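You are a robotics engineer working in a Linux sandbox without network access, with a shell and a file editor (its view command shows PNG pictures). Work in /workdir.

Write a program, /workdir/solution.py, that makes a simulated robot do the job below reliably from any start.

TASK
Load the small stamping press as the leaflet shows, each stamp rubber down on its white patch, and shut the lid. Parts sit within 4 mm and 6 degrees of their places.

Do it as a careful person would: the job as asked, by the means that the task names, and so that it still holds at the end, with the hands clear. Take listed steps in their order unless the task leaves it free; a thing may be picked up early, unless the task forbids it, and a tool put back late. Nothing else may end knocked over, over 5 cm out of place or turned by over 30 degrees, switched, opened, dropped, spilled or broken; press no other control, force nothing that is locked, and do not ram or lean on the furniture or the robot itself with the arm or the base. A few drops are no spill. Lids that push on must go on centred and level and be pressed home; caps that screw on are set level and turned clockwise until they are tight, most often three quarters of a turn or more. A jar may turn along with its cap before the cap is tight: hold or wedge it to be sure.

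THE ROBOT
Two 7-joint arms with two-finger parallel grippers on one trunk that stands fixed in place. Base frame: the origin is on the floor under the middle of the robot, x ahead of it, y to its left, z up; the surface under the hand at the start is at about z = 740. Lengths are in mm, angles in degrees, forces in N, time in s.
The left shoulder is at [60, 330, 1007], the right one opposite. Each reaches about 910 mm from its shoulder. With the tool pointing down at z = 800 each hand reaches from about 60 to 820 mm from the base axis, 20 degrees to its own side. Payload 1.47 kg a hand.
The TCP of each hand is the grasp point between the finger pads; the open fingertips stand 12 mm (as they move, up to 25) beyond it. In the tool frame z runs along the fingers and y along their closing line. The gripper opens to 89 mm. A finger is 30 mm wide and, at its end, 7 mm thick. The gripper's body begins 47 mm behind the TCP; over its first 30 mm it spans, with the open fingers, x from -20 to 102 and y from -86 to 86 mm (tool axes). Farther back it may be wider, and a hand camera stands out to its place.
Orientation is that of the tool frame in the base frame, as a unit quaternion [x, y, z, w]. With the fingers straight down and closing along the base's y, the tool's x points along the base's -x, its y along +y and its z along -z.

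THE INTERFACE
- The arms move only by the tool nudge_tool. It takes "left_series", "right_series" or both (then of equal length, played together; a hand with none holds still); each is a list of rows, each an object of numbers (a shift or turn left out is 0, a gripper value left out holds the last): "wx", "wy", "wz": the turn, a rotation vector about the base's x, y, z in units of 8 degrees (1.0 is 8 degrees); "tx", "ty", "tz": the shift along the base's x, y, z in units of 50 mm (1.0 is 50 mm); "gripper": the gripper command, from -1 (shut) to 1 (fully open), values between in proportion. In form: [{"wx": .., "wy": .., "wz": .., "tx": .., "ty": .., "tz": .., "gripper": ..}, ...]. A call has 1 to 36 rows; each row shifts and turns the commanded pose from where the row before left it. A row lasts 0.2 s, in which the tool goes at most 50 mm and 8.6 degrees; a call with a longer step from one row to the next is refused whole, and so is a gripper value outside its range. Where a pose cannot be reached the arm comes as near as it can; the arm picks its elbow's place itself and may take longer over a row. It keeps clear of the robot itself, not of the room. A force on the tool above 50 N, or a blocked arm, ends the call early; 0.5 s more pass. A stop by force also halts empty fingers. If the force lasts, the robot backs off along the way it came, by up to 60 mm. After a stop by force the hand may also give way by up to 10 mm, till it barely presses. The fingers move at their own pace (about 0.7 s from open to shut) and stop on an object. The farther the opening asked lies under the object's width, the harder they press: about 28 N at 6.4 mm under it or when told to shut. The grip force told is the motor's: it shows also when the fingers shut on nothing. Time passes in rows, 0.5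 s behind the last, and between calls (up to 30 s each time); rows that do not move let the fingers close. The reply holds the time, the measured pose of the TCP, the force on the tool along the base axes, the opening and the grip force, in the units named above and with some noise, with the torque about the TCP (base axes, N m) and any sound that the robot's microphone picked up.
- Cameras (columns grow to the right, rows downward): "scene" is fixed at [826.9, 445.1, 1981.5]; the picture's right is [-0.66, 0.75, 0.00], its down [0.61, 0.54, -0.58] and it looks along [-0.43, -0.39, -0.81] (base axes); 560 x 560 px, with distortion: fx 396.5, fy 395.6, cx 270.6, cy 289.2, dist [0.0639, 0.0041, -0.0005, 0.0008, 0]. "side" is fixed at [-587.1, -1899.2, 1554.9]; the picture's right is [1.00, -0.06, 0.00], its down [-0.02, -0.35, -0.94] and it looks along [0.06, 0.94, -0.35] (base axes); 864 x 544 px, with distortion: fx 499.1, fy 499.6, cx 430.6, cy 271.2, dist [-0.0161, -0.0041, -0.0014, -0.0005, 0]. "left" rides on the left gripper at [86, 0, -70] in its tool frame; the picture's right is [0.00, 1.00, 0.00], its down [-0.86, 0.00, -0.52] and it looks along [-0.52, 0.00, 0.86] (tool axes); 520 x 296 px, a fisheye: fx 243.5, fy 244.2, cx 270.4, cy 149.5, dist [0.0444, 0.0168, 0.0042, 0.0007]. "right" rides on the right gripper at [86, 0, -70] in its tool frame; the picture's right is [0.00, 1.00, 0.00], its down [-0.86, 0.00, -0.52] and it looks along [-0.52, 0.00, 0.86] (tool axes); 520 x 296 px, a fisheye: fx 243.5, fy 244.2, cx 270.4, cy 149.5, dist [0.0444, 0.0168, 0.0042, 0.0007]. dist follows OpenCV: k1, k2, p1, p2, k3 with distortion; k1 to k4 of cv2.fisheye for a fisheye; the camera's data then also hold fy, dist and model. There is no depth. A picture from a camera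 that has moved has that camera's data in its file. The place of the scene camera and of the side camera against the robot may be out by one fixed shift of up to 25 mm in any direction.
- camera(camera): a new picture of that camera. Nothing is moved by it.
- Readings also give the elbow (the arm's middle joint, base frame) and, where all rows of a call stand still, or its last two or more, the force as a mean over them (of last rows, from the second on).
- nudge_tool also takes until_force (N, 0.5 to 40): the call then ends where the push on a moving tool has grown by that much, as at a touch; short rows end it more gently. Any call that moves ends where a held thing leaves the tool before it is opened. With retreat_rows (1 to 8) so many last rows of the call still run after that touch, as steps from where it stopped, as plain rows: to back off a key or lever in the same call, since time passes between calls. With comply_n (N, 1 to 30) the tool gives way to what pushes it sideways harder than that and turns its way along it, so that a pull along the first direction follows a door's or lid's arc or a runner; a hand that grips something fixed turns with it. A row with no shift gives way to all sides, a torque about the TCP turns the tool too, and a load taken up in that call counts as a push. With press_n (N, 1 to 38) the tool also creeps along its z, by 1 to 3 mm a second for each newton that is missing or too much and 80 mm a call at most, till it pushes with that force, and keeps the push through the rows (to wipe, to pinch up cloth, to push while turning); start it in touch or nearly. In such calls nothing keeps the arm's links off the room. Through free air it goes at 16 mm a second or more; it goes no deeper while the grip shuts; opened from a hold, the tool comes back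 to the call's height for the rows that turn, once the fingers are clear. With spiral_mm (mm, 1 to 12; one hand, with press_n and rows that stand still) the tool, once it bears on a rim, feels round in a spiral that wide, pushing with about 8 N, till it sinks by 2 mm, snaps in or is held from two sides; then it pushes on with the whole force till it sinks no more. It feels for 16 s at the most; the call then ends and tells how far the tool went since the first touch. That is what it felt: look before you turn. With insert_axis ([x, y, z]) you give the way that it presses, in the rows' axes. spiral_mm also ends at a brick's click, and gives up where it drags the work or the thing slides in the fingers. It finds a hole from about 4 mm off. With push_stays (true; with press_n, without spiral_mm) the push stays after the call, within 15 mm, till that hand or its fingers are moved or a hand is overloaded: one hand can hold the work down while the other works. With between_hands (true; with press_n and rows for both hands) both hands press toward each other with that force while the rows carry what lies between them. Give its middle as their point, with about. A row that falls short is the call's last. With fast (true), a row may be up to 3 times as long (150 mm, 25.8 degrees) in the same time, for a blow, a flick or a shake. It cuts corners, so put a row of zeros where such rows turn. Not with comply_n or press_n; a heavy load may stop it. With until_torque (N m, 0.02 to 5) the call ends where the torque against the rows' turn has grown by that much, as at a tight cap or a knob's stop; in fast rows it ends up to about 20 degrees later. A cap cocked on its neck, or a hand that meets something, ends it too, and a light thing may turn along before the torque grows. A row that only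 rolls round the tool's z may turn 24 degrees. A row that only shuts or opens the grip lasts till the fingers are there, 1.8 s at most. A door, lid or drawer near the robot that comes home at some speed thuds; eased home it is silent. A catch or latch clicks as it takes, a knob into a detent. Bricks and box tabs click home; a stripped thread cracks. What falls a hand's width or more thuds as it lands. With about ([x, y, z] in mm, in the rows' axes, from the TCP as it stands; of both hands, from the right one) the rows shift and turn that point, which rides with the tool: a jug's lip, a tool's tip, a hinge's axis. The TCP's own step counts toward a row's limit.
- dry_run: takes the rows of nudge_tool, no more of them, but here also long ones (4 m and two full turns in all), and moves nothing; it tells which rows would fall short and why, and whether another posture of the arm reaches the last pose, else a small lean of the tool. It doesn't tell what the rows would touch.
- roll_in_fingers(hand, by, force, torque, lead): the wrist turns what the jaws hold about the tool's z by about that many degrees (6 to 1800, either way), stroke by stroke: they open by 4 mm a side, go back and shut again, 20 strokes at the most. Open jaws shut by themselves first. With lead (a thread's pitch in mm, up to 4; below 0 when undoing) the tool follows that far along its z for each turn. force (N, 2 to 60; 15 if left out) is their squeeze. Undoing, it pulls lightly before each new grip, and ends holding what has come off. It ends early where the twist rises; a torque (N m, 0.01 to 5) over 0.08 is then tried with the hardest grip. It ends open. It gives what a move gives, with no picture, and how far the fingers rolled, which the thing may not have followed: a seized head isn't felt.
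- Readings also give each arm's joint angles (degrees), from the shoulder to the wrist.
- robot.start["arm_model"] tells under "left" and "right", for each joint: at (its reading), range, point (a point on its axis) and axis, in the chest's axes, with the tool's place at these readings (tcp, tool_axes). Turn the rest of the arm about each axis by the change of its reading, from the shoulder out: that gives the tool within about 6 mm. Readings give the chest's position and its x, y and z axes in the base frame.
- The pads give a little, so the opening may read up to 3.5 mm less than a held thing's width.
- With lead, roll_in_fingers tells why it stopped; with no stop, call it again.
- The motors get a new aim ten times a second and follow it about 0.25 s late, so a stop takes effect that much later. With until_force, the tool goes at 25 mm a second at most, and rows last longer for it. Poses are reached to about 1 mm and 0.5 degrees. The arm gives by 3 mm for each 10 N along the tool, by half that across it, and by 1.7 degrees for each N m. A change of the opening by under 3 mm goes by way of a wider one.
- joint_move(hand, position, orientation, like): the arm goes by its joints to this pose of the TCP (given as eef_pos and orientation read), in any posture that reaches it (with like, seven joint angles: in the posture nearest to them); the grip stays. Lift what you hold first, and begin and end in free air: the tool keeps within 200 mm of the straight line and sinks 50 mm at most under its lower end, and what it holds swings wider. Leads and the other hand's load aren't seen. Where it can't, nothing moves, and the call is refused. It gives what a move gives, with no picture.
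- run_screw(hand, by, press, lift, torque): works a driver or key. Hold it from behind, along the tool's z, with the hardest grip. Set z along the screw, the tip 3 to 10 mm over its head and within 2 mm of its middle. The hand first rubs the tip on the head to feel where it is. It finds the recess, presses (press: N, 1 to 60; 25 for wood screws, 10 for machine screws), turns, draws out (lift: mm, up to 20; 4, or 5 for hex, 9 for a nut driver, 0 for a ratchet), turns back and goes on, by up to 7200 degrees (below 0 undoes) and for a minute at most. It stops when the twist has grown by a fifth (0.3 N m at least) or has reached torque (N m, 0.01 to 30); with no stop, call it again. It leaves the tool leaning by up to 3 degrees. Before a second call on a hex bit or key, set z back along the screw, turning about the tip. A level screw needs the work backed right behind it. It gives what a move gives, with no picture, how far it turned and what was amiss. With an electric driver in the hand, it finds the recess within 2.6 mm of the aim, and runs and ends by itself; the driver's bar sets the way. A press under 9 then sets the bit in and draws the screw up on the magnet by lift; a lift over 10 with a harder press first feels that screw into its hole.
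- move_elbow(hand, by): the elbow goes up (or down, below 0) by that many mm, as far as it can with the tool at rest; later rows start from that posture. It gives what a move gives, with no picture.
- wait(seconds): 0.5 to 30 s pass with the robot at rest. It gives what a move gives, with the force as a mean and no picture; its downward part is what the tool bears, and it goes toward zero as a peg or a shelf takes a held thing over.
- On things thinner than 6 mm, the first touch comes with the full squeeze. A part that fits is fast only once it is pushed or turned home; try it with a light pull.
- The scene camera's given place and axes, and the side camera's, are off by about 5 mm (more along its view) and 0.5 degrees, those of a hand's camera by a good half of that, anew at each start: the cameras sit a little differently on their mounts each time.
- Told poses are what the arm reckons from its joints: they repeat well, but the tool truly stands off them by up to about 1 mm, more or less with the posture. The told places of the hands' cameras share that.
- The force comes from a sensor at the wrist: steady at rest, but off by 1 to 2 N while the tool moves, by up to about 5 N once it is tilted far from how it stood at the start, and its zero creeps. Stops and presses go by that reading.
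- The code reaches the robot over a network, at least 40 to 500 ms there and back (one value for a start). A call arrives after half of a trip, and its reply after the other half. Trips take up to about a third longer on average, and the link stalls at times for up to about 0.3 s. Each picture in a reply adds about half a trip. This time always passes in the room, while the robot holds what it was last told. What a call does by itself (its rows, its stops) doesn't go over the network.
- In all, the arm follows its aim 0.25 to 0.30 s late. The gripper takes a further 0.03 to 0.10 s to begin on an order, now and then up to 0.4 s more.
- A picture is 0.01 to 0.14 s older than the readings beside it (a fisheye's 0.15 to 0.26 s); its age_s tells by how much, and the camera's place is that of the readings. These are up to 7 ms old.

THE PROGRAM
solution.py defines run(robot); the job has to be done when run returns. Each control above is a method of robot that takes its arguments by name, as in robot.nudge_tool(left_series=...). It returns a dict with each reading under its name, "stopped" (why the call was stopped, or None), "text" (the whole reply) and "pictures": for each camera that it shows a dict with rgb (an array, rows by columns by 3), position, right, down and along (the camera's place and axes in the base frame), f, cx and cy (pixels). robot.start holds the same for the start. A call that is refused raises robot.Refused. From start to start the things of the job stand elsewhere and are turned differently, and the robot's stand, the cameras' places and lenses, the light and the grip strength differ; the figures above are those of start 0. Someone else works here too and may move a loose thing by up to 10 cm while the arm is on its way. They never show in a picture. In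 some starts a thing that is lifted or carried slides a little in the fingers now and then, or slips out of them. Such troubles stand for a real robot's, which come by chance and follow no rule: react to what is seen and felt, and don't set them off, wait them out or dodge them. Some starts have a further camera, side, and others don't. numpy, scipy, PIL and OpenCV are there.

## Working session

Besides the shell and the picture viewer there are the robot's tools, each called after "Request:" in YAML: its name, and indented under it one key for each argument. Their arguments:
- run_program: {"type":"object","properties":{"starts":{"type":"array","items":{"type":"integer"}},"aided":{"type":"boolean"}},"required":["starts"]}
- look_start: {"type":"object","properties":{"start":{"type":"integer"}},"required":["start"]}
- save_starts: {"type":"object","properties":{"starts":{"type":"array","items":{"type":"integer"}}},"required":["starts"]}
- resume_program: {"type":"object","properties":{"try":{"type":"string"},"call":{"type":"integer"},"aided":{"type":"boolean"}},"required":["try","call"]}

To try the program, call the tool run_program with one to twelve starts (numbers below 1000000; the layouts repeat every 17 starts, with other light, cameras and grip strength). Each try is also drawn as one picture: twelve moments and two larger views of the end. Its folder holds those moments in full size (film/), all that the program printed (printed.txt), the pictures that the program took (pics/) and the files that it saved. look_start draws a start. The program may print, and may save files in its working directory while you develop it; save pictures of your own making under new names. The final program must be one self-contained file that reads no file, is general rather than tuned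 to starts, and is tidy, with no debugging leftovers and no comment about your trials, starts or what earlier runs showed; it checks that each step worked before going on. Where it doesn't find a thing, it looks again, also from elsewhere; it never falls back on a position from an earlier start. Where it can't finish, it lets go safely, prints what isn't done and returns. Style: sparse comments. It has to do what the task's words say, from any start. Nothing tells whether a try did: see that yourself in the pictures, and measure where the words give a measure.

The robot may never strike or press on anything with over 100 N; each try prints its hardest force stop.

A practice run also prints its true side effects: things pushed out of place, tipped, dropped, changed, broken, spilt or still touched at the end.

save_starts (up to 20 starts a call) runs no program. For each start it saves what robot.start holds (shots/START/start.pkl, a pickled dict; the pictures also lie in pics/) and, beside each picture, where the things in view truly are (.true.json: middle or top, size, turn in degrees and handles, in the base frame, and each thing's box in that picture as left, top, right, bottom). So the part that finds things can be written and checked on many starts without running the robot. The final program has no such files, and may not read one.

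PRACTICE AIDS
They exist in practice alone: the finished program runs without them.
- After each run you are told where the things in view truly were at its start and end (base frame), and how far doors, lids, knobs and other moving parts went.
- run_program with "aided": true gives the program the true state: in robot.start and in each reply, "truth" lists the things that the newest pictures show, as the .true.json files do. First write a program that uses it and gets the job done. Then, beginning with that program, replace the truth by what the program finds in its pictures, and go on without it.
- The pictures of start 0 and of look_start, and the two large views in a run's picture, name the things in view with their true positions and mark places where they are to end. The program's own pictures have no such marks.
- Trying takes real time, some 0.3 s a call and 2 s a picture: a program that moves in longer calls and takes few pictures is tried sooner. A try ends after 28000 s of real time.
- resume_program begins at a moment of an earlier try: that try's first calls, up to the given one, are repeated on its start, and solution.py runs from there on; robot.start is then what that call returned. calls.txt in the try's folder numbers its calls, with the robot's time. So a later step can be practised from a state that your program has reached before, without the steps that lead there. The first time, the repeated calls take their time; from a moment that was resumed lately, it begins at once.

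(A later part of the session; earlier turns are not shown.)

Request:
run_program:
  starts: [247,248,249,250,251,252,253,254,255,256,257,258]
  aided: true

```text
start 247: the program ran to its end; ended at 946 s after 605 calls; force stops 0; side effects: none; picture: runs/070_start247/film.png
truly, at the start (base frame, mm): small stamping press middle [555.0, 65.0, 749.0], turned -73.0 degrees; daisy rubber stamp middle [745.0, 412.0, 752.0], turned 90.0 degrees; butterfly rubber stamp middle [745.0, 348.0, 752.0], turned 90.0 degrees; star rubber stamp middle [747.0, 284.0, 752.0], turned 90.0 degrees; leaf rubber stamp middle [678.0, 420.0, 752.0], turned 90.0 degrees; heart rubber stamp middle [678.0, 372.0, 752.0], turned 90.0 degrees; greeting rubber stamp middle [678.0, 298.0, 752.0], turned 90.0 degrees; teal magnet middle [444.0, 241.0, 744.0], turned -154.0 degrees; teal magnet middle [684.0, 503.0, 744.0], turned 54.0 degrees; teal magnet middle [831.0, 427.0, 744.0], turned 143.0 degrees; teal magnet middle [530.0, 455.0, 750.0], turned 128.0 degrees; lilac card panel middle [638.0, -250.0, 803.0], turned -89.0 degrees; magnetic grid sheet middle [639.0, -290.0, 820.0], turned 91.0 degrees; thick foam pad middle [640.0, -330.0, 820.0], turned 92.0 degrees; small press lid middle [611.0, -116.0, 760.0], turned to 178.0 degrees (shut 0.0, open 178.0)
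truly, at the end (base frame, mm): small stamping press middle [554.0, 65.0, 749.0], turned -73.0 degrees; daisy rubber stamp middle [565.0, 114.0, 754.0], turned 108.0 degrees; butterfly rubber stamp middle [592.0, 68.0, 754.0], turned 92.0 degrees; star rubber stamp middle [543.0, 51.0, 754.0], turned 107.0 degrees; leaf rubber stamp middle [505.0, 110.0, 754.0], turned 128.0 degrees; heart rubber stamp middle [514.0, 77.0, 754.0], turned 106.0 degrees; greeting rubber stamp middle [476.0, 61.0, 754.0], turned 107.0 degrees; teal magnet middle [507.0, 7.0, 753.0], turned -163.0 degrees; teal magnet middle [606.0, 131.0, 753.0], turned 107.0 degrees; teal magnet middle [622.0, 78.0, 753.0], turned 107.0 degrees; teal magnet middle [592.0, 33.0, 753.0], turned -163.0 degrees; lilac card panel middle [531.0, 80.0, 750.0], turned -73.0 degrees; magnetic grid sheet middle [554.0, 69.0, 749.0], turned -73.0 degrees; thick foam pad middle [553.0, 68.0, 746.0], turned -73.0 degrees; small press lid middle [553.0, 70.0, 761.0], turned to -0.2 degrees (shut 0.0, open 178.0); stamp board middle [660.0, 350.0, 744.0], turned -90.0 degrees
truly, parts that move: small press lid turns from 0 (shut) to 178 (open) degrees: 178 at the start, -0.2 to 178 on the way, -0.2 at the end; brown carton back bottom flap turns from 90 (shut) to 0 (open) degrees: 0 at the start, 0 to 0 on the way, 0 at the end
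The press is loaded and shut.
fo0.4 gr1.2 li0.6 te0.9 te0.6 te0.4 te1.5 st1.9 bu0.3 da0.6 gr0.9 le0.6 he0.9 lid[-0.2]

start 248: the program ran to its end; ended at 1487 s after 740 calls; force stops 0; side effects: none; picture: runs/070_start248/film.png
truly, at the start (base frame, mm): small stamping press middle [406.0, 0.0, 749.0], turned 79.0 degrees; daisy rubber stamp middle [695.0, 412.0, 752.0], turned 90.0 degrees; butterfly rubber stamp middle [695.0, 348.0, 752.0], turned 90.0 degrees; star rubber stamp middle [696.0, 284.0, 752.0], turned 90.0 degrees; leaf rubber stamp middle [628.0, 420.0, 752.0], turned 90.0 degrees; heart rubber stamp middle [627.0, 372.0, 752.0], turned 90.0 degrees; greeting rubber stamp middle [628.0, 298.0, 752.0], turned 90.0 degrees; teal magnet middle [446.0, 206.0, 744.0], turned -30.0 degrees; teal magnet middle [755.0, 360.0, 744.0], turned -135.0 degrees; teal magnet middle [460.0, 282.0, 744.0], turned -84.0 degrees; teal magnet middle [384.0, 310.0, 744.0], turned 97.0 degrees; lilac card panel middle [579.0, -231.0, 803.0], turned -114.0 degrees; magnetic grid sheet middle [562.0, -268.0, 820.0], turned -114.0 degrees; thick foam pad middle [546.0, -304.0, 820.0], turned 66.0 degrees; sheet holder middle [562.0, -268.0, 756.0], turned -114.0 degrees; small press lid middle [441.0, 187.0, 760.0], turned to 178.0 degrees (shut 0.0, open 178.0)
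truly, at the end (base frame, mm): small stamping press middle [408.0, 0.0, 749.0], turned 80.0 degrees; daisy rubber stamp middle [377.0, -38.0, 754.0], turned -100.0 degrees; butterfly rubber stamp middle [374.0, 15.0, 754.0], turned -115.0 degrees; star rubber stamp middle [423.0, 7.0, 754.0], turned -100.0 degrees; leaf rubber stamp middle [432.0, -61.0, 754.0], turned -80.0 degrees; heart rubber stamp middle [439.0, -29.0, 754.0], turned -100.0 degrees; greeting rubber stamp middle [479.0, -33.0, 754.0], turned -100.0 degrees; teal magnet middle [477.0, 30.0, 753.0], turned -10.0 degrees; teal magnet middle [331.0, -34.0, 753.0], turned -100.0 degrees; teal magnet middle [388.0, 46.0, 753.0], turned -10.0 degrees; teal magnet middle [342.0, 22.0, 753.0], turned 80.0 degrees; lilac card panel middle [422.0, -24.0, 750.0], turned 80.0 degrees; magnetic grid sheet middle [407.0, -3.0, 749.0], turned 80.0 degrees; thick foam pad middle [407.0, -2.0, 746.0], turned 79.0 degrees; small press lid middle [407.0, -4.0, 761.0], turned to -0.2 degrees (shut 0.0, open 178.0); sheet holder middle [562.0, -268.0, 756.0], turned -114.0 degrees
truly, parts that move: small press lid turns from 0 (shut) to 178 (open) degrees: 178 at the start, -0.2 to 178 on the way, -0.2 at the end
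The press is loaded and shut.
fo1.5 gr0.6 li0.4 te0.9 te2.5 te0.9 te0.6 st0.8 bu1.5 da0.8 gr0.9 le1.1 he1.5 lid[-0.2] 470miss

start 249: the program ran to its end; ended at 302 s after 149 calls; force stops 0; side effects: none; picture: runs/070_start249/film.png
truly, at the start (base frame, mm): small stamping press middle [587.0, -175.0, 749.0], turned 165.0 degrees; daisy rubber stamp middle [695.0, 312.0, 752.0], turned 90.0 degrees; butterfly rubber stamp middle [695.0, 248.0, 752.0], turned 90.0 degrees; star rubber stamp middle [696.0, 184.0, 752.0], turned 90.0 degrees; leaf rubber stamp middle [628.0, 320.0, 752.0], turned 90.0 degrees; heart rubber stamp middle [627.0, 272.0, 752.0], turned 90.0 degrees; greeting rubber stamp middle [628.0, 198.0, 752.0], turned 90.0 degrees; teal magnet middle [493.0, 320.0, 752.0], turned 131.0 degrees; teal magnet middle [452.0, 63.0, 744.0], turned 148.0 degrees; teal magnet middle [643.0, 127.0, 748.0], turned 57.0 degrees; teal magnet middle [766.0, 303.0, 744.0], turned -90.0 degrees; lilac card panel middle [616.0, -370.0, 803.0], turned -98.0 degrees; magnetic grid sheet middle [610.0, -410.0, 820.0], turned -98.0 degrees; thick foam pad middle [605.0, -449.0, 820.0], turned 82.0 degrees; sheet holder middle [610.0, -410.0, 756.0], turned -98.0 degrees; small press lid middle [404.0, -126.0, 760.0], turned to 178.0 degrees (shut 0.0, open 178.0)
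truly, at the end (base frame, mm): small stamping press middle [587.0, -175.0, 749.0], turned 165.0 degrees; daisy rubber stamp middle [695.0, 312.0, 752.0], turned 90.0 degrees; butterfly rubber stamp middle [695.0, 248.0, 752.0], turned 90.0 degrees; star rubber stamp middle [696.0, 184.0, 752.0], turned 90.0 degrees; leaf rubber stamp middle [628.0, 320.0, 752.0], turned 90.0 degrees; heart rubber stamp middle [627.0, 272.0, 752.0], turned 90.0 degrees; greeting rubber stamp middle [628.0, 198.0, 752.0], turned 90.0 degrees; teal magnet middle [493.0, 320.0, 752.0], turned 131.0 degrees; teal magnet middle [452.0, 63.0, 744.0], turned 148.0 degrees; teal magnet middle [643.0, 127.0, 748.0], turned 57.0 degrees; teal magnet middle [766.0, 303.0, 744.0], turned -90.0 degrees; lilac card panel middle [616.0, -371.0, 803.0], turned -98.0 degrees; magnetic grid sheet middle [590.0, -177.0, 749.0], turned 165.0 degrees; thick foam pad middle [591.0, -176.0, 746.0], turned 165.0 degrees; small press lid middle [404.0, -126.0, 760.0], turned to 178.0 degrees (shut 0.0, open 178.0); sheet holder middle [610.0, -410.0, 756.0], turned -98.0 degrees
truly, parts that move: small press lid turns from 0 (shut) to 178 (open) degrees: 178 at the start, 178 to 178 on the way, 178 at the end
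Not done: grid sheet, card, magnets, stamps, shutting the lid (the grid sheet is not in the well).
fo0.6 gr1.2 li214.5/y97/t89 te356.5/y-17 te322.2/y-17 te268.4/y73 te200.3/y73 st362.9/y105 bu473.9/y120 da526.7/y105 gr304.3/y105 le477.4/y85 he419.7/y105 lid[178.0]

start 250: the program ran to its end; ended at 1110 s after 646 calls; force stops 0; side effects: none; picture: runs/070_start250/film.png
truly, at the start (base frame, mm): small stamping press middle [604.0, -25.0, 749.0], turned 148.0 degrees; daisy rubber stamp middle [745.0, 362.0, 752.0], turned 90.0 degrees; butterfly rubber stamp middle [745.0, 298.0, 752.0], turned 90.0 degrees; star rubber stamp middle [747.0, 234.0, 752.0], turned 90.0 degrees; leaf rubber stamp middle [678.0, 370.0, 752.0], turned 90.0 degrees; heart rubber stamp middle [678.0, 322.0, 752.0], turned 90.0 degrees; greeting rubber stamp middle [678.0, 248.0, 752.0], turned 90.0 degrees; teal magnet middle [685.0, 167.0, 744.0], turned -113.0 degrees; teal magnet middle [825.0, 398.0, 744.0], turned 10.0 degrees; teal magnet middle [524.0, 368.0, 749.0], turned -140.0 degrees; teal magnet middle [395.0, 282.0, 744.0], turned -171.0 degrees; lilac card panel middle [666.0, -291.0, 803.0], turned -81.0 degrees; magnetic grid sheet middle [672.0, -331.0, 820.0], turned -81.0 degrees; thick foam pad middle [678.0, -370.0, 820.0], turned 99.0 degrees; small press lid middle [443.0, 76.0, 760.0], turned to 178.0 degrees (shut 0.0, open 178.0); sheet holder middle [672.0, -331.0, 756.0], turned -81.0 degrees
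truly, at the end (base frame, mm): small stamping press middle [604.0, -25.0, 749.0], turned 148.0 degrees; daisy rubber stamp middle [627.0, -68.0, 754.0], turned -32.0 degrees; butterfly rubber stamp middle [577.0, -53.0, 754.0], turned -46.0 degrees; star rubber stamp middle [603.0, -9.0, 754.0], turned -31.0 degrees; leaf rubber stamp middle [669.0, -25.0, 754.0], turned -11.0 degrees; heart rubber stamp middle [640.0, -8.0, 754.0], turned -31.0 degrees; greeting rubber stamp middle [659.0, 30.0, 754.0], turned -31.0 degrees; teal magnet middle [606.0, -108.0, 753.0], turned -31.0 degrees; teal magnet middle [601.0, 50.0, 753.0], turned 59.0 degrees; teal magnet middle [554.0, -26.0, 753.0], turned -121.0 degrees; teal magnet middle [560.0, -79.0, 753.0], turned 148.0 degrees; lilac card panel middle [631.0, -21.0, 750.0], turned 148.0 degrees; magnetic grid sheet middle [606.0, -27.0, 749.0], turned 148.0 degrees; thick foam pad middle [606.0, -27.0, 746.0], turned 148.0 degrees; small press lid middle [608.0, -28.0, 761.0], turned to -0.2 degrees (shut 0.0, open 178.0); press leaflet middle [908.0, -41.0, 873.0], turned -88.0 degrees
truly, parts that move: small press lid turns from 0 (shut) to 178 (open) degrees: 178 at the start, -0.2 to 178 on the way, -0.2 at the end
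The press is loaded and shut.
fo1.0 gr1.0 li0.8 te2.3 te1.6 te0.6 te1.0 st0.7 bu0.8 da1.2 gr1.6 le1.5 he1.2 lid[-0.2] 788lost 792miss

start 251: the program ran to its end; ended at 1283 s after 770 calls; force stops 0; side effects: none; picture: runs/070_start251/film.png
truly, at the start (base frame, mm): small stamping press middle [589.0, -37.0, 749.0], turned 122.0 degrees; daisy rubber stamp middle [695.0, 362.0, 752.0], turned 90.0 degrees; butterfly rubber stamp middle [695.0, 298.0, 752.0], turned 90.0 degrees; star rubber stamp middle [696.0, 234.0, 752.0], turned 90.0 degrees; leaf rubber stamp middle [628.0, 370.0, 752.0], turned 90.0 degrees; heart rubber stamp middle [627.0, 322.0, 752.0], turned 90.0 degrees; greeting rubber stamp middle [628.0, 248.0, 752.0], turned 90.0 degrees; teal magnet middle [706.0, 423.0, 746.0], turned -171.0 degrees; teal magnet middle [385.0, 242.0, 744.0], turned -19.0 degrees; teal magnet middle [475.0, 304.0, 744.0], turned -86.0 degrees; teal magnet middle [606.0, 445.0, 744.0], turned 50.0 degrees; lilac card panel middle [646.0, -293.0, 803.0], turned -102.0 degrees; magnetic grid sheet middle [637.0, -332.0, 820.0], turned -102.0 degrees; thick foam pad middle [629.0, -372.0, 820.0], turned 78.0 degrees; sheet holder middle [637.0, -332.0, 756.0], turned -102.0 degrees; small press lid middle [488.0, 124.0, 760.0], turned to 178.0 degrees (shut 0.0, open 178.0)
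truly, at the end (base frame, mm): small stamping press middle [589.0, -37.0, 749.0], turned 122.0 degrees; daisy rubber stamp middle [592.0, -85.0, 754.0], turned -57.0 degrees; butterfly rubber stamp middle [554.0, -48.0, 754.0], turned -72.0 degrees; star rubber stamp middle [595.0, -21.0, 754.0], turned -57.0 degrees; leaf rubber stamp middle [648.0, -67.0, 754.0], turned -36.0 degrees; heart rubber stamp middle [630.0, -37.0, 754.0], turned -57.0 degrees; greeting rubber stamp middle [663.0, -12.0, 754.0], turned -57.0 degrees; teal magnet middle [544.0, -16.0, 753.0], turned -148.0 degrees; teal magnet middle [526.0, -66.0, 753.0], turned -58.0 degrees; teal magnet middle [620.0, 32.0, 753.0], turned -147.0 degrees; teal magnet middle [555.0, -113.0, 753.0], turned 122.0 degrees; lilac card panel middle [616.0, -45.0, 750.0], turned 122.0 degrees; magnetic grid sheet middle [590.0, -40.0, 749.0], turned 122.0 degrees; thick foam pad middle [592.0, -40.0, 746.0], turned 122.0 degrees; small press lid middle [592.0, -41.0, 761.0], turned to -0.2 degrees (shut 0.0, open 178.0); press leaflet middle [852.0, 1.0, 873.0], turned -89.0 degrees
truly, parts that move: small press lid turns from 0 (shut) to 178 (open) degrees: 178 at the start, -0.2 to 178 on the way, -0.2 at the end
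The press is loaded and shut.
fo1.1 gr0.9 li0.6 te1.5 te1.7 te0.5 te0.4 st1.0 bu2.4 da1.7 gr1.0 le0.4 he0.7 lid[-0.2] 326slid 431miss 454miss 528lost 532miss

start 252: the program ran to its end; ended at 1551 s after 832 calls; force stops 0; side effects: none; picture: runs/070_start252/film.png
truly, at the start (base frame, mm): small stamping press middle [517.0, -57.0, 749.0], turned 106.0 degrees; daisy rubber stamp middle [695.0, 362.0, 752.0], turned 90.0 degrees; butterfly rubber stamp middle [695.0, 298.0, 752.0], turned 90.0 degrees; star rubber stamp middle [697.0, 234.0, 752.0], turned 90.0 degrees; leaf rubber stamp middle [628.0, 370.0, 752.0], turned 90.0 degrees; heart rubber stamp middle [628.0, 322.0, 752.0], turned 90.0 degrees; greeting rubber stamp middle [628.0, 248.0, 752.0], turned 90.0 degrees; teal magnet middle [432.0, 222.0, 744.0], turned 161.0 degrees; teal magnet middle [757.0, 315.0, 744.0], turned -126.0 degrees; teal magnet middle [552.0, 287.0, 752.0], turned -168.0 degrees; teal magnet middle [489.0, 284.0, 752.0], turned 50.0 degrees; lilac card panel middle [578.0, -277.0, 803.0], turned -90.0 degrees; magnetic grid sheet middle [578.0, -317.0, 820.0], turned -90.0 degrees; thick foam pad middle [578.0, -357.0, 820.0], turned 90.0 degrees; small press lid middle [464.0, 125.0, 760.0], turned to 178.0 degrees (shut 0.0, open 178.0); sheet holder middle [578.0, -317.0, 756.0], turned -90.0 degrees
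truly, at the end (base frame, mm): 
truly, parts that move: small press lid turns from 0 (shut) to 178 (open) degrees: 178 at the start, 45.4 to 178 on the way, 178 at the end
Not done: stamps, shutting the lid (the greeting stamp is not to be found).
 230slid 486miss 545miss

start 253: the program ran to its end; ended at 1694 s after 804 calls; force stops 0; side effects: none; picture: runs/070_start253/film.png
truly, at the start (base frame, mm): small stamping press middle [562.0, -157.0, 749.0], turned 82.0 degrees; daisy rubber stamp middle [695.0, 262.0, 752.0], turned 90.0 degrees; butterfly rubber stamp middle [695.0, 198.0, 752.0], turned 90.0 degrees; star rubber stamp middle [696.0, 134.0, 752.0], turned 90.0 degrees; leaf rubber stamp middle [628.0, 270.0, 752.0], turned 90.0 degrees; heart rubber stamp middle [627.0, 222.0, 752.0], turned 90.0 degrees; greeting rubber stamp middle [628.0, 148.0, 752.0], turned 90.0 degrees; teal magnet middle [801.0, 213.0, 744.0], turned -4.0 degrees; teal magnet middle [538.0, 250.0, 752.0], turned -36.0 degrees; teal magnet middle [698.0, 320.0, 749.0], turned -60.0 degrees; teal magnet middle [467.0, 241.0, 746.0], turned -100.0 degrees; lilac card panel middle [596.0, -393.0, 803.0], turned -81.0 degrees; magnetic grid sheet middle [602.0, -433.0, 820.0], turned -81.0 degrees; thick foam pad middle [608.0, -472.0, 820.0], turned 99.0 degrees; stamp board middle [610.0, 200.0, 744.0], turned -90.0 degrees; small press lid middle [589.0, 31.0, 760.0], turned to 178.0 degrees (shut 0.0, open 178.0)
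truly, at the end (base frame, mm): small stamping press middle [565.0, -155.0, 749.0], turned 81.0 degrees; daisy rubber stamp middle [534.0, -193.0, 754.0], turned -98.0 degrees; butterfly rubber stamp middle [529.0, -142.0, 754.0], turned -113.0 degrees; star rubber stamp middle [579.0, -148.0, 754.0], turned -99.0 degrees; leaf rubber stamp middle [589.0, -216.0, 754.0], turned -78.0 degrees; heart rubber stamp middle [596.0, -183.0, 754.0], turned -98.0 degrees; greeting rubber stamp middle [637.0, -185.0, 754.0], turned -98.0 degrees; teal magnet middle [545.0, -110.0, 753.0], turned -8.0 degrees; teal magnet middle [497.0, -139.0, 753.0], turned -98.0 degrees; teal magnet middle [489.0, -191.0, 753.0], turned -98.0 degrees; teal magnet middle [633.0, -122.0, 753.0], turned 172.0 degrees; lilac card panel middle [579.0, -179.0, 750.0], turned 81.0 degrees; magnetic grid sheet middle [564.0, -159.0, 749.0], turned 81.0 degrees; thick foam pad middle [564.0, -158.0, 746.0], turned 82.0 degrees; small press lid middle [564.0, -160.0, 761.0], turned to -0.2 degrees (shut 0.0, open 178.0); press leaflet middle [860.0, -81.0, 873.0], turned -93.0 degrees
truly, parts that move: small press lid turns from 0 (shut) to 178 (open) degrees: 178 at the start, -0.2 to 178 on the way, -0.2 at the end
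The press is loaded and shut.
fo0.7 gr0.7 li0.6 te0.9 te2.0 te0.6 te1.6 st0.8 bu0.6 da1.2 gr0.8 le1.0 he0.9 lid[-0.2] 629miss

start 254: the program ran to its end; ended at 1168 s after 755 calls; force stops 0; side effects: none; picture: runs/070_start254/film.png
truly, at the start (base frame, mm): small stamping press middle [448.0, -65.0, 749.0], turned 74.0 degrees; daisy rubber stamp middle [695.0, 312.0, 752.0], turned 90.0 degrees; butterfly rubber stamp middle [695.0, 248.0, 752.0], turned 90.0 degrees; star rubber stamp middle [697.0, 184.0, 752.0], turned 90.0 degrees; leaf rubber stamp middle [628.0, 320.0, 752.0], turned 90.0 degrees; heart rubber stamp middle [628.0, 272.0, 752.0], turned 90.0 degrees; greeting rubber stamp middle [628.0, 198.0, 752.0], turned 90.0 degrees; teal magnet middle [594.0, 246.0, 752.0], turned -94.0 degrees; teal magnet middle [645.0, -36.0, 744.0], turned -112.0 degrees; teal magnet middle [540.0, 395.0, 744.0], turned -12.0 degrees; teal magnet middle [637.0, 136.0, 749.0], turned -156.0 degrees; lilac card panel middle [620.0, -346.0, 803.0], turned -95.0 degrees; magnetic grid sheet middle [616.0, -386.0, 820.0], turned -95.0 degrees; thick foam pad middle [613.0, -426.0, 820.0], turned 85.0 degrees; small press lid middle [499.0, 117.0, 760.0], turned to 178.0 degrees (shut 0.0, open 178.0); stamp board middle [610.0, 250.0, 744.0], turned -90.0 degrees
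truly, at the end (base frame, mm): small stamping press middle [447.0, -64.0, 749.0], turned 75.0 degrees; daisy rubber stamp middle [413.0, -99.0, 754.0], turned -104.0 degrees; butterfly rubber stamp middle [412.0, -46.0, 754.0], turned -119.0 degrees; star rubber stamp middle [462.0, -58.0, 754.0], turned -105.0 degrees; leaf rubber stamp middle [465.0, -127.0, 754.0], turned -84.0 degrees; heart rubber stamp middle [474.0, -94.0, 754.0], turned -104.0 degrees; greeting rubber stamp middle [515.0, -103.0, 754.0], turned -105.0 degrees; teal magnet middle [367.0, -93.0, 753.0], turned -104.0 degrees; teal magnet middle [379.0, -39.0, 753.0], turned -105.0 degrees; teal magnet middle [430.0, -16.0, 753.0], turned -15.0 degrees; teal magnet middle [518.0, -40.0, 753.0], turned 165.0 degrees; lilac card panel middle [458.0, -89.0, 750.0], turned 75.0 degrees; magnetic grid sheet middle [445.0, -68.0, 749.0], turned 75.0 degrees; thick foam pad middle [445.0, -68.0, 746.0], turned 75.0 degrees; small press lid middle [445.0, -69.0, 761.0], turned to -0.2 degrees (shut 0.0, open 178.0); stamp board middle [610.0, 250.0, 744.0], turned -90.0 degrees
truly, parts that move: small press lid turns from 0 (shut) to 178 (open) degrees: 178 at the start, -0.2 to 178 on the way, -0.2 at the end
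The press is loaded and shut.
fo1.3 gr1.3 li0.9 te1.4 te3.3 te1.9 te0.7 st0.4 bu1.3 da1.0 gr1.1 le0.6 he0.7 lid[-0.2]

start 255: the program ran to its end; ended at 1176 s after 693 calls; force stops 0; side effects: none; picture: runs/070_start255/film.png
truly, at the start (base frame, mm): small stamping press middle [484.0, 15.0, 749.0], turned 122.0 degrees; daisy rubber stamp middle [695.0, 362.0, 752.0], turned 90.0 degrees; butterfly rubber stamp middle [695.0, 298.0, 752.0], turned 90.0 degrees; star rubber stamp middle [697.0, 234.0, 752.0], turned 90.0 degrees; leaf rubber stamp middle [628.0, 370.0, 752.0], turned 90.0 degrees; heart rubber stamp middle [628.0, 322.0, 752.0], turned 90.0 degrees; greeting rubber stamp middle [628.0, 248.0, 752.0], turned 90.0 degrees; teal magnet middle [599.0, 461.0, 744.0], turned -16.0 degrees; teal magnet middle [710.0, 146.0, 744.0], turned -157.0 degrees; teal magnet middle [531.0, 409.0, 751.0], turned 55.0 degrees; teal magnet middle [775.0, 287.0, 744.0], turned -21.0 degrees; lilac card panel middle [618.0, -277.0, 803.0], turned -98.0 degrees; magnetic grid sheet middle [613.0, -316.0, 820.0], turned -98.0 degrees; thick foam pad middle [608.0, -356.0, 820.0], turned 82.0 degrees; small press lid middle [384.0, 176.0, 760.0], turned to 178.0 degrees (shut 0.0, open 178.0); stamp board middle [610.0, 300.0, 744.0], turned -90.0 degrees
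truly, at the end (base frame, mm): small stamping press middle [484.0, 15.0, 749.0], turned 121.0 degrees; daisy rubber stamp middle [487.0, -34.0, 754.0], turned -58.0 degrees; butterfly rubber stamp middle [448.0, 3.0, 754.0], turned -73.0 degrees; star rubber stamp middle [490.0, 30.0, 754.0], turned -58.0 degrees; leaf rubber stamp middle [542.0, -16.0, 754.0], turned -37.0 degrees; heart rubber stamp middle [606.0, 211.0, 752.0], turned -112.0 degrees; greeting rubber stamp middle [559.0, 39.0, 754.0], turned -59.0 degrees; teal magnet middle [515.0, 83.0, 753.0], turned 31.0 degrees; teal magnet middle [449.0, -61.0, 753.0], turned -59.0 degrees; teal magnet middle [439.0, 37.0, 753.0], turned 32.0 degrees; teal magnet middle [421.0, -14.0, 753.0], turned -59.0 degrees; lilac card panel middle [510.0, 6.0, 750.0], turned 121.0 degrees; magnetic grid sheet middle [485.0, 12.0, 749.0], turned 121.0 degrees; thick foam pad middle [485.0, 13.0, 746.0], turned 121.0 degrees; small press lid middle [385.0, 177.0, 760.0], turned to 178.0 degrees (shut 0.0, open 178.0); stamp board middle [610.0, 300.0, 744.0], turned -90.0 degrees
truly, parts that move: small press lid turns from 0 (shut) to 178 (open) degrees: 178 at the start, 45.2 to 178 on the way, 178 at the end
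Not done: stamps, shutting the lid (the heart stamp is not to be found).
fo1.3 gr0.8 li0.5 te0.8 te0.5 te0.7 te1.4 st0.3 bu0.6 da1.6 gr1.0 le0.5 he213.4/y-53/t0 lid[178.0] 220slid 923lost 926miss

start 256: the program ran to its end; ended at 1278 s after 846 calls; force stops 0; side effects: none; picture: runs/070_start256/film.png
truly, at the start (base frame, mm): small stamping press middle [651.0, 10.0, 749.0], turned 151.0 degrees; daisy rubber stamp middle [745.0, 362.0, 752.0], turned 90.0 degrees; butterfly rubber stamp middle [745.0, 298.0, 752.0], turned 90.0 degrees; star rubber stamp middle [746.0, 234.0, 752.0], turned 90.0 degrees; leaf rubber stamp middle [678.0, 370.0, 752.0], turned 90.0 degrees; heart rubber stamp middle [677.0, 322.0, 752.0], turned 90.0 degrees; greeting rubber stamp middle [678.0, 248.0, 752.0], turned 90.0 degrees; teal magnet middle [695.0, 438.0, 744.0], turned -176.0 degrees; teal magnet middle [804.0, 289.0, 744.0], turned 93.0 degrees; teal magnet middle [511.0, 318.0, 744.0], turned 170.0 degrees; teal magnet middle [562.0, 440.0, 744.0], turned -29.0 degrees; lilac card panel middle [636.0, -300.0, 803.0], turned -86.0 degrees; magnetic grid sheet middle [639.0, -340.0, 820.0], turned -86.0 degrees; thick foam pad middle [642.0, -380.0, 820.0], turned 94.0 degrees; small press lid middle [486.0, 103.0, 760.0], turned to 178.0 degrees (shut 0.0, open 178.0); sheet holder middle [639.0, -340.0, 756.0], turned -86.0 degrees
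truly, at the end (base frame, mm): small stamping press middle [652.0, 10.0, 749.0], turned 151.0 degrees; daisy rubber stamp middle [676.0, -31.0, 754.0], turned 16.0 degrees; butterfly rubber stamp middle [626.0, -18.0, 754.0], turned -44.0 degrees; star rubber stamp middle [650.0, 26.0, 754.0], turned -29.0 degrees; leaf rubber stamp middle [717.0, 12.0, 754.0], turned -9.0 degrees; heart rubber stamp middle [688.0, 30.0, 754.0], turned -29.0 degrees; greeting rubber stamp middle [705.0, 68.0, 754.0], turned -29.0 degrees; teal magnet middle [602.0, 8.0, 753.0], turned -119.0 degrees; teal magnet middle [611.0, -46.0, 753.0], turned 151.0 degrees; teal magnet middle [645.0, 86.0, 753.0], turned -119.0 degrees; teal magnet middle [658.0, -73.0, 753.0], turned -29.0 degrees; lilac card panel middle [679.0, 16.0, 750.0], turned 151.0 degrees; magnetic grid sheet middle [655.0, 9.0, 749.0], turned 151.0 degrees; thick foam pad middle [655.0, 9.0, 746.0], turned 151.0 degrees; small press lid middle [656.0, 8.0, 761.0], turned to -0.2 degrees (shut 0.0, open 178.0); press leaflet middle [905.0, 15.0, 873.0], turned -90.0 degrees
truly, parts that move: small press lid turns from 0 (shut) to 178 (open) degrees: 178 at the start, -0.2 to 178 on the way, -0.2 at the end
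The press is loaded and shut.
fo0.7 gr0.7 li1.2 te1.1 te0.4 te1.0 te2.5 st0.3 bu0.8 da2.2/y46 gr2.2 le1.3 he1.5 lid[-0.2] 362slid 468lost 471miss 529lost 533miss 651miss 672miss 992lost 995miss

start 257: the program ran to its end; ended at 1204 s after 750 calls; force stops 0; side effects: none; picture: runs/070_start257/film.png
truly, at the start (base frame, mm): small stamping press middle [616.0, -41.0, 749.0], turned 89.0 degrees; daisy rubber stamp middle [695.0, 362.0, 752.0], turned 90.0 degrees; butterfly rubber stamp middle [695.0, 298.0, 752.0], turned 90.0 degrees; star rubber stamp middle [696.0, 234.0, 752.0], turned 90.0 degrees; leaf rubber stamp middle [628.0, 370.0, 752.0], turned 90.0 degrees; heart rubber stamp middle [627.0, 322.0, 752.0], turned 90.0 degrees; greeting rubber stamp middle [628.0, 248.0, 752.0], turned 90.0 degrees; teal magnet middle [712.0, 426.0, 744.0], turned -147.0 degrees; teal magnet middle [764.0, 394.0, 744.0], turned 95.0 degrees; teal magnet middle [779.0, 452.0, 744.0], turned -35.0 degrees; teal magnet middle [459.0, 56.0, 744.0], turned 54.0 degrees; lilac card panel middle [601.0, -278.0, 803.0], turned -108.0 degrees; magnetic grid sheet middle [589.0, -317.0, 820.0], turned -108.0 degrees; thick foam pad middle [577.0, -355.0, 820.0], turned 72.0 degrees; sheet holder middle [589.0, -317.0, 756.0], turned -108.0 degrees; small press lid middle [619.0, 148.0, 760.0], turned to 178.0 degrees (shut 0.0, open 178.0)
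truly, at the end (base frame, mm): small stamping press middle [615.0, -41.0, 749.0], turned 89.0 degrees; daisy rubber stamp middle [591.0, -84.0, 754.0], turned -90.0 degrees; butterfly rubber stamp middle [578.0, -33.0, 754.0], turned -105.0 degrees; star rubber stamp middle [627.0, -33.0, 754.0], turned -90.0 degrees; leaf rubber stamp middle [648.0, -98.0, 754.0], turned -70.0 degrees; heart rubber stamp middle [649.0, -64.0, 754.0], turned -91.0 degrees; greeting rubber stamp middle [691.0, -62.0, 754.0], turned -90.0 degrees; teal magnet middle [588.0, 1.0, 753.0], turned 180.0 degrees; teal magnet middle [545.0, -88.0, 753.0], turned 89.0 degrees; teal magnet middle [546.0, -33.0, 753.0], turned -90.0 degrees; teal magnet middle [679.0, -1.0, 753.0], turned -1.0 degrees; lilac card panel middle [633.0, -63.0, 750.0], turned 89.0 degrees; magnetic grid sheet middle [615.0, -45.0, 749.0], turned 89.0 degrees; thick foam pad middle [616.0, -45.0, 746.0], turned 89.0 degrees; small press lid middle [615.0, -46.0, 761.0], turned to -0.2 degrees (shut 0.0, open 178.0); press leaflet middle [850.0, 46.0, 873.0], turned -90.0 degrees
truly, parts that move: small press lid turns from 0 (shut) to 178 (open) degrees: 178 at the start, -0.2 to 178 on the way, -0.2 at the end
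The press is loaded and shut.
fo1.2 gr0.5 li0.4 te0.6 te0.5 te0.7 te0.8 st1.9 bu0.5 da1.0 gr0.7 le0.4 he0.3 lid[-0.2] 198miss 323slid 468miss

start 258: the program ran to its end; ended at 1093 s after 618 calls; force stops 0; side effects: none; picture: runs/070_start258/film.png
truly, at the start (base frame, mm): small stamping press middle [501.0, -25.0, 749.0], turned 129.0 degrees; daisy rubber stamp middle [695.0, 362.0, 752.0], turned 90.0 degrees; butterfly rubber stamp middle [695.0, 298.0, 752.0], turned 90.0 degrees; star rubber stamp middle [696.0, 234.0, 752.0], turned 90.0 degrees; leaf rubber stamp middle [628.0, 370.0, 752.0], turned 90.0 degrees; heart rubber stamp middle [627.0, 322.0, 752.0], turned 90.0 degrees; greeting rubber stamp middle [628.0, 248.0, 752.0], turned 90.0 degrees; teal magnet middle [472.0, 434.0, 744.0], turned 150.0 degrees; teal magnet middle [580.0, 421.0, 744.0], turned -23.0 degrees; teal magnet middle [698.0, 107.0, 744.0], turned -117.0 degrees; teal magnet middle [438.0, 375.0, 744.0], turned -105.0 degrees; lilac card panel middle [581.0, -286.0, 803.0], turned -93.0 degrees; magnetic grid sheet middle [579.0, -326.0, 820.0], turned -93.0 degrees; thick foam pad middle [577.0, -366.0, 820.0], turned 87.0 degrees; sheet holder middle [579.0, -326.0, 756.0], turned -93.0 degrees; small press lid middle [382.0, 122.0, 760.0], turned to 178.0 degrees (shut 0.0, open 178.0)
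truly, at the end (base frame, mm): small stamping press middle [501.0, -25.0, 749.0], turned 129.0 degrees; daisy rubber stamp middle [510.0, -74.0, 754.0], turned -51.0 degrees; butterfly rubber stamp middle [468.0, -43.0, 754.0], turned -66.0 degrees; star rubber stamp middle [506.0, -8.0, 754.0], turned -51.0 degrees; leaf rubber stamp middle [563.0, -47.0, 754.0], turned -30.0 degrees; heart rubber stamp middle [541.0, -20.0, 754.0], turned -51.0 degrees; greeting rubber stamp middle [572.0, 9.0, 754.0], turned -51.0 degrees; teal magnet middle [442.0, -62.0, 753.0], turned 130.0 degrees; teal magnet middle [453.0, -10.0, 753.0], turned 40.0 degrees; teal magnet middle [522.0, 47.0, 753.0], turned -141.0 degrees; teal magnet middle [477.0, -104.0, 753.0], turned -51.0 degrees; lilac card panel middle [528.0, -30.0, 750.0], turned 129.0 degrees; magnetic grid sheet middle [502.0, -28.0, 749.0], turned 129.0 degrees; thick foam pad middle [503.0, -28.0, 746.0], turned 129.0 degrees; small press lid middle [504.0, -29.0, 761.0], turned to -0.2 degrees (shut 0.0, open 178.0); sheet holder middle [579.0, -326.0, 756.0], turned -93.0 degrees
truly, parts that move: small press lid turns from 0 (shut) to 178 (open) degrees: 178 at the start, -0.2 to 178 on the way, -0.2 at the end
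The press is loaded and shut.
fo0.4 gr1.3 li0.6 te1.7 te1.3 te0.9 te1.4 st1.9 bu1.0 da0.5 gr0.7 le0.5 he1.0 lid[-0.2] 534miss
```

```bash
cd /workdir && tail -12 runs/070_start249/trace.txt | cut -c1-220; echo -----; tail -70 runs/070_start252/trace.txt | cut -c1-240
```

```text
238 track False 1.0 1.4 0.05  r o1.5
238 hover  r o1.5 |magnet hand[-0.7  1.8 69.2] y82 t51
254 side 14.1  r o1.5 |magnet [ -6.1  -6.7 821. ] y-8 t50
257 pushed -0.70  r o1.5
257 pushed -0.70  r o1.5
257 pushed -0.70  r o1.5
261 floor 4.6  r o1.5 |magnet [ -6.    0.6 805. ] y0 t49
274 ladder 4.5  r o49.5 |magnet [ -1.8   0.6 764. ] y0 t12 |thick  [ -0.6  -0.1 746. ] y0 t0
277 ladder  r o49.5 |magnet [  0.1   1.2 749. ] y0 t0
286 track False 0.99 1.4 -0.06  r o88.5
298 feel [0. 0.] -2.7  r o0.0
END fo0.6 gr1.2 li214.5/y97/t89 te356.5/y-17 te322.2/y-17 te268.4/y73 te200.3/y73 st362.9/y105 bu473.9/y120 da526.7/y105 gr304.3/y105 le477.4/y85 he419.7/y105 lid[178.0]
-----
1139 refit the butterfly stamp 1.0 1.3 -0.03  l o34.8
1149 down -1.1 26 35 1.2  l o34.8
1151 held  l o26.4
1159 track False 0.92 0.08 -0.03  l o26.0
1159 hover True  l o26.0 |butter hand[-5.9  0.  25.2] y1 t179
1169 landed [ 1.1  0.5 -0.1]  l o26.0
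1169 put [ 0.  -0.3 -0.6] [ 1.1  0.5 -0.1]  l o26.0 |butter hand[-5.8  0.8 24.3] y0 t179
1169 release the butterfly stamp 2  l o26.0
1176 track False 0.90 0.25 -0.03  l o30.8
1176 refit the butterfly stamp 1.0 0.94 -0.01  l o30.8
1176 sits the butterfly stamp 1.6 0.19 0.00 0  |butter [ 10.1  38.8 754. ] y165 t180
1186 inspect the daisy stamp None  l o30.8
1193 inspect the daisy stamp [695.1 362.4 752.9] -90 [0. 0. 1.] 0.99  l o30.8
1198 refit the daisy stamp 1.0 0.77 -0.01  l o48.8
1207 down -2.0 40 49 0.00  l o48.8
1210 held  l o40.1 |daisy  hand[-0.5  0.2 20.3] y29 t179
1218 track False 0.75 0.46 0.01  l o40.1
1218 hover True  l o40.1 |daisy  hand[-0.4  0.1 20.7] y30 t179
1228 landed [ 0.7  0.1 -0.1]  l o40.1
1228 put [ 0.4 -0.4 -1.1] [ 0.7  0.1 -0.1]  l o40.1 |daisy  hand[-0.1  0.2 20.5] y30 t179
1228 release the daisy stamp 0  l o40.1
1233 track False 0.88 0.27 -0.05  l o44.8
1233 refit the daisy stamp 1.00 0.45 -0.09  l o44.8
1233 sits the daisy stamp 1.0 0.13 0.00 0  |daisy  [-41.1  25.1 754. ] y-180 t180
1244 inspect the greeting stamp None  l o44.8
1253 inspect the greeting stamp [628.  247.5 752.7] -90 [-0.  -0.1  1. ] 0.86  l o44.8
1261 refit the greeting stamp 0.96 1.6 -0.12  l o26.8
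1268 down 1.6 18 27 0.00  l o26.4
1270 held  l o18.1
1286 landed [0.4 0.8 0.6]  l o18.1
1286 put [ 0.3 -0.2  3.1] [0.4 0.8 0.6]  l o18.1 |greeti hand[ 0.2 -0.2 25.6] y-0 t174
1286 release the greeting stamp 0  l o18.1
1296 inspect the greeting stamp None  l o23.2
1305 inspect the greeting stamp None  l o23.2
1314 inspect the greeting stamp None  l o23.2
1321 around [295.3  64.8] [('e lea', 0.89, 630.0, 374.0), ('e hea', 0.93, 630.0, 327.0)]  l o88.7
1329 around [517.2 -61.4] [('e lea', 0.89, 630.0, 374.0), ('e hea', 0.93, 630.0, 327.0)]  l o88.7
1338 around [620. 220.] [('e lea', 0.89, 630.0, 374.0), ('e hea', 0.93, 630.0, 327.0)]  l o88.7
1347 around [580. 430.] [('e lea', 0.89, 630.0, 374.0), ('e hea', 0.93, 630.0, 327.0)]  l o88.7
1356 around [420. 280.] [('e lea', 0.89, 630.0, 374.0), ('e hea', 0.94, 632.0, 326.0)]  l o88.7
1365 around [720.  60.] [('e lea', 0.89, 630.0, 374.0), ('e hea', 0.94, 632.0, 326.0)]  l o88.7
1374 around [430.  20.] [('e lea', 0.89, 630.0, 374.0), ('e hea', 0.94, 632.0, 326.0)]  l o88.7
1383 track False 0.99 0.42 0.00  l o88.7
1383 tab 0.00 1.0 0.00  l o88.7
1383 tab 178.0 0.00 0.00  l o88.7
1388 track False 0.96 0.45 0.06  l o88.7
1388 tab 0.00 1.0 0.00  l o88.7
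1388 tab 178.0 0.00 0.00  l o88.7
1394 track False 0.99 0.29 -0.04  l o88.7
1394 tab 0.00 1.0 0.00  l o88.7
1394 tab 178.0 1.0 1.00  l o88.7
1403 track False 0.00 0.00 0.00  r o61.9
1403 track False 0.00 0.00 0.00  r o61.9
1409 tab 1 45 [0.4 0.  0.3]  r o61.9
1425 swing 45.0 None [-0.2 -1.3 -0. ]  r o48.1
1428 around [432.3 215.9] [('e lea', 0.89, 630.0, 374.0), ('e hea', 0.94, 632.0, 326.0)]  l o88.7
1437 around [446.7 169.5] [('e lea', 0.89, 630.0, 374.0), ('e hea', 0.94, 632.0, 326.0)]  l o88.7
1466 swing 178.0 None [-0.5  0.2 -3.7]  r o48.1
1475 track False 0.98 1.1 -0.14  r o88.7
1475 tab 0.00 1.0 0.00  r o88.7
1475 tab 178.0 1.0 1.00  r o88.7
1482 around [740. 380.] [('e lea', 0.89, 630.0, 374.0), ('e hea', 0.94, 626.0, 320.0)]  l o88.7
1491 around [ 560. -220.] [('e lea', 0.89, 630.0, 374.0), ('e hea', 0.94, 626.0, 320.0)]  l o88.7
1499 around [517.2 -61.4] [('e lea', 0.89, 630.0, 374.0), ('e hea', 0.94, 626.0, 320.0)]  l o88.7
1508 around [620. 220.] [('e lea', 0.89, 630.0, 374.0), ('e hea', 0.94, 626.0, 320.0)]  l o88.7
1517 around [580. 430.] [('e lea', 0.89, 630.0, 374.0), ('e hea', 0.94, 626.0, 320.0)]  l o88.7
1526 around [420. 280.] [('e lea', 0.89, 630.0, 374.0), ('e hea', 0.94, 626.0, 320.0)]  l o88.7
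1535 around [720.  60.] [('e lea', 0.89, 630.0, 374.0), ('e hea', 0.94, 626.0, 320.0)]  l o88.7
1545 around [430.  20.] [('e lea', 0.89, 630.0, 374.0), ('e hea', 0.94, 626.0, 320.0)]  l o88.7
END 
```

```bash
cd /workdir && grep -n "known" runs/070_start252/trace.txt | cut -c1-600; echo ----; awk '$1>=895' runs/070_start255/trace.txt | head -50 | cut -c1-240; cat dev/h.py
```

```text
48:377 known [('e sta', 0.91, 698.0, 236.0), ('e but', 0.91, 698.0, 301.0), ('e gre', 0.87, 630.0, 250.0), ('magne', 0.96, 490.0, 282.0), ('magne', 0.95, 553.0, 286.0), ('magne', 0.95, 756.0, 317.0), ('e dai', 0.91, 698.0, 363.0), ('e lea', 0.86, 630.0, 370.0), ('e hea', 0.92, 630.0, 321.0)]  l o88.7
----
896 inspect the heart stamp None  l o24.4
903 inspect the heart stamp [627.1 322.  752.8] -90 [0. 0. 1.] 1.0  l o24.4
908 refit the heart stamp 1.0 0.28 -0.10  l o34.4
916 down -1.7 25 34 0.00  l o34.4
918 held  l o24.8
923 STOP nudge_tool stopped in row 16 (left hand): the held thing left the tool; the commanded pose is now the measured one
923 lost stopped in row 16 (left hand): the held thing left  l o0.0 |heart  [ 105.1 -207.3  752. ] y126 t0
926 miss the heart stamp slipped from the fingers 
932 track False 0.92 0.56 0.06  l o0.0
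932 inspect the heart stamp None  l o0.0
940 track False 0.92 0.75 -0.06  l o0.0
940 inspect the heart stamp None  l o0.0
948 track False 0.89 0.80 -0.09  l o0.0
948 inspect the heart stamp None  l o0.0
954 around [557.4 114.5] [('magne', 0.56, 257.0, 224.0), ('magne', 0.5, 358.0, -40.0)]  l o88.8
959 around [485.7  12.5] [('magne', 0.56, 257.0, 224.0), ('magne', 0.5, 358.0, -40.0)]  l o88.8
965 around [620. 220.] [('magne', 0.56, 257.0, 224.0), ('magne', 0.5, 358.0, -40.0)]  l o88.8
972 around [580. 430.] [('magne', 0.56, 257.0, 224.0), ('magne', 0.5, 358.0, -40.0)]  l o88.8
978 around [420. 280.] [('magne', 0.56, 257.0, 224.0), ('magne', 0.5, 358.0, -40.0)]  l o88.8
984 around [720.  60.] [('magne', 0.56, 257.0, 224.0), ('magne', 0.5, 358.0, -40.0)]  l o88.8
990 around [430.  20.] [('magne', 0.56, 257.0, 224.0), ('magne', 0.5, 358.0, -40.0)]  l o88.8
996 track False 0.92 0.49 0.07  l o88.8
996 tab 0.00 1.0 0.00  l o88.8
996 tab 178.0 0.00 0.00  l o88.8
1001 track False 0.91 0.45 -0.03  l o88.8
1001 tab 0.00 1.0 0.00  l o88.8
1001 tab 178.0 1.0 0.84  l o88.8
1011 track False 0.00 0.00 0.00  r o61.5
1011 track False 0.00 0.00 0.00  r o61.5
1016 tab 1 45 [-0.3  0.1  0.3]  r o61.5
1032 swing 45.0 None [ 0.6 -0.3  0.5]  r o48.1 |teal m [-42.4  70.  753. ] y-180 t0 |teal m [ 46.   26.5 753. ] y-90 t0 |teal m [ 12.3  68.8 753. ] y179 t0 |lilac  [-17.9 -17.3 750. ] y0 t0
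1035 around [257.1 224.1] [('magne', 0.56, 257.0, 224.0), ('magne', 0.5, 358.0, -40.0)]  l o88.8
1040 around [359.6 218. ] [('magne', 0.56, 257.0, 224.0), ('magne', 0.5, 358.0, -40.0)]  l o88.8
1050 inspect a magnet None  l o88.8
1050 inspect a magnet None 
1062 inspect a magnet None  l o88.8
1089 swing 178.0 None [-0.1 -0.3  0.1]  r o48.1 |daisy  [-39.6  23.4 754. ] y-180 t180 |butter [ 12.4  36.9 754. ] y165 t180 |star r [ 13.6 -12.2 754. ] y-180 t180 |leaf r [-53.5 -32.8 754. ] y-159 t180 |greeti [-15.4 -75.5 754. ] y-180 t18
1097 track False 0.92 0.05 -0.06  r o88.8
1097 tab 0.00 1.0 0.00  r o88.8
1097 tab 178.0 1.0 1.00  r o88.8
1104 around [740. 380.] [('magne', 0.5, 358.0, -40.0)]  l o88.8
1110 around [ 560. -220.] [('magne', 0.5, 358.0, -40.0)]  l o88.8
1116 around [485.7  12.5] [('magne', 0.5, 358.0, -40.0)]  l o88.8
1122 around [620. 220.] [('magne', 0.5, 358.0, -40.0)]  l o88.8
1128 around [580. 430.] [('magne', 0.5, 358.0, -40.0)]  l o88.8
1134 around [420. 280.] [('magne', 0.5, 358.0, -40.0)]  l o88.8
1140 around [720.  60.] [('magne', 0.5, 358.0, -40.0)]  l o88.8
1146 around [430.  20.] [('magne', 0.5, 358.0, -40.0), ('e hea', 0.55, 430.0, 8.0)]  l o88.8
1154 track False 0.93 0.28 -0.13  l o88.8
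1154 inspect the heart stamp None  l o88.8
import sys,pickle,glob,time,types
sys.path.insert(0,'/workdir/dev')
from ut import save,grid,gam
import os
PARTS=[f for f in ('p1','p2a','p2','p2c','p2d','p2e','p3','p3b','p3c') if os.path.exists(f'/workdir/dev/{f}.py')]
exec(compile(''.join(open(f'/workdir/dev/{f}.py').read() for f in PARTS),'/tmp/all.py','exec'))
open('/tmp/all.py','w').write(''.join(open(f'/workdir/dev/{f}.py').read() for f in PARTS))
def TRACE(*a): pass
np.set_printoptions(suppress=True,precision=2,linewidth=200)
def loadrun(d):
    D=pickle.load(open(d+'/log.pkl','rb'))
    arms={s:types.SimpleNamespace(side=s,mount=np.zeros(6),gain=np.ones(3)) for s in ('left','right')}
    views=[]
    for e in D['log']:
        v=View(e['pic'],arms[e['side']],Pose(*e['tool']),e['opening']); v.tag=e['tag']; v.extra=e.get('extra'); v.truth=e['truth']; views.append(v)
    T={}
    for t in list(D['truth'])+[t for e in D['log'] for t in (e['truth'] or [])]: T.setdefault((t['name'],tuple(t['centre'])),t)
    return arms,views,list(T.values())
def named(T,n): return [t for t in T if n in t['name']]
def true_press(T):
    pr=named(T,'stamping press')[0]; return Pose.flat(*pr['centre'][:2],0,pr['yaw'])@Pose.flat(-3.5,0)
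RUNS=[d for d in sorted(glob.glob('/workdir/runs/01[01]_start*')) if os.path.exists(d+'/log.pkl') and os.path.getsize(d+'/log.pkl')>1e6]
def u8(x): return np.clip(x,0,255).astype(np.uint8)
def starts(d,arms):
    out=[]
    for s in ('left','right'):
        import json
        p=json.load(open(f'{d}/pics/000_{s}.json')); p['rgb']=cv2.imread(f'{d}/pics/000_{s}.png')[...,::-1]
        R=np.array([p['right'],p['down'],p['along']]).T@np.array([[0,1,0],[-0.8556,0,-0.5176],[-0.5176,0,0.8556]])
        v=View(p,arms[s],Pose(np.array(p['position'])-R@CAMERA_AT,R),88.8); v.tag='start'; out.append(v); arms[s].gain=measure_cast(v)
    return out
def calibrated(d):
    arms,views,T=loadrun(d); S=starts(d,arms)
    c=find_press(S+[v for v in views if v.tag=='survey'][:2]); P={}
    for s in ('right','left'):
        P[s],q=fit_marks([v for v in views if v.tag in('press','survey') and v.arm.side==s],c,press_marks,(20,20,0,0,0,5),(12,8,4,2,2),True)
    return arms,views,T,S,P
NAMED=dict(star=STAR,butterfly=BUTTERFLY,daisy=DAISY,greeting=GREETING,leaf=LEAF,heart=HEART)
def tilt(p): return np.degrees(np.arccos(np.clip(p.R[2,2],-1,1)))
def overlay(v,items,c,half=60,s=3):
    u=v.project(c); x,y=int(u[0])-half,int(u[1])-half
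    M=np.array([[s,0,-x*s],[0,s,-y*s]],float); im=cv2.warpAffine(gam(u8(v.rgb),.8),M,(2*half*s,2*half*s),flags=cv2.INTER_CUBIC)
    for pts in items:
        for q in v.project(pts): cv2.circle(im,(int(round((q[0]-x)*s)),int(round((q[1]-y)*s))),1,(255,0,0),-1)
    return im
def replay(d):
    arms,views,T=loadrun(d); D=pickle.load(open(d+'/log.pkl','rb'))['log']
    for v,e in zip(views,D):
        v.t=e['t']; v.press=e['press'] and Pose(*e['press']); v.card=e['card'] and Pose(*e['card']); v.arm.mount,v.arm.gain=e['extra']
    return arms,views,T
```

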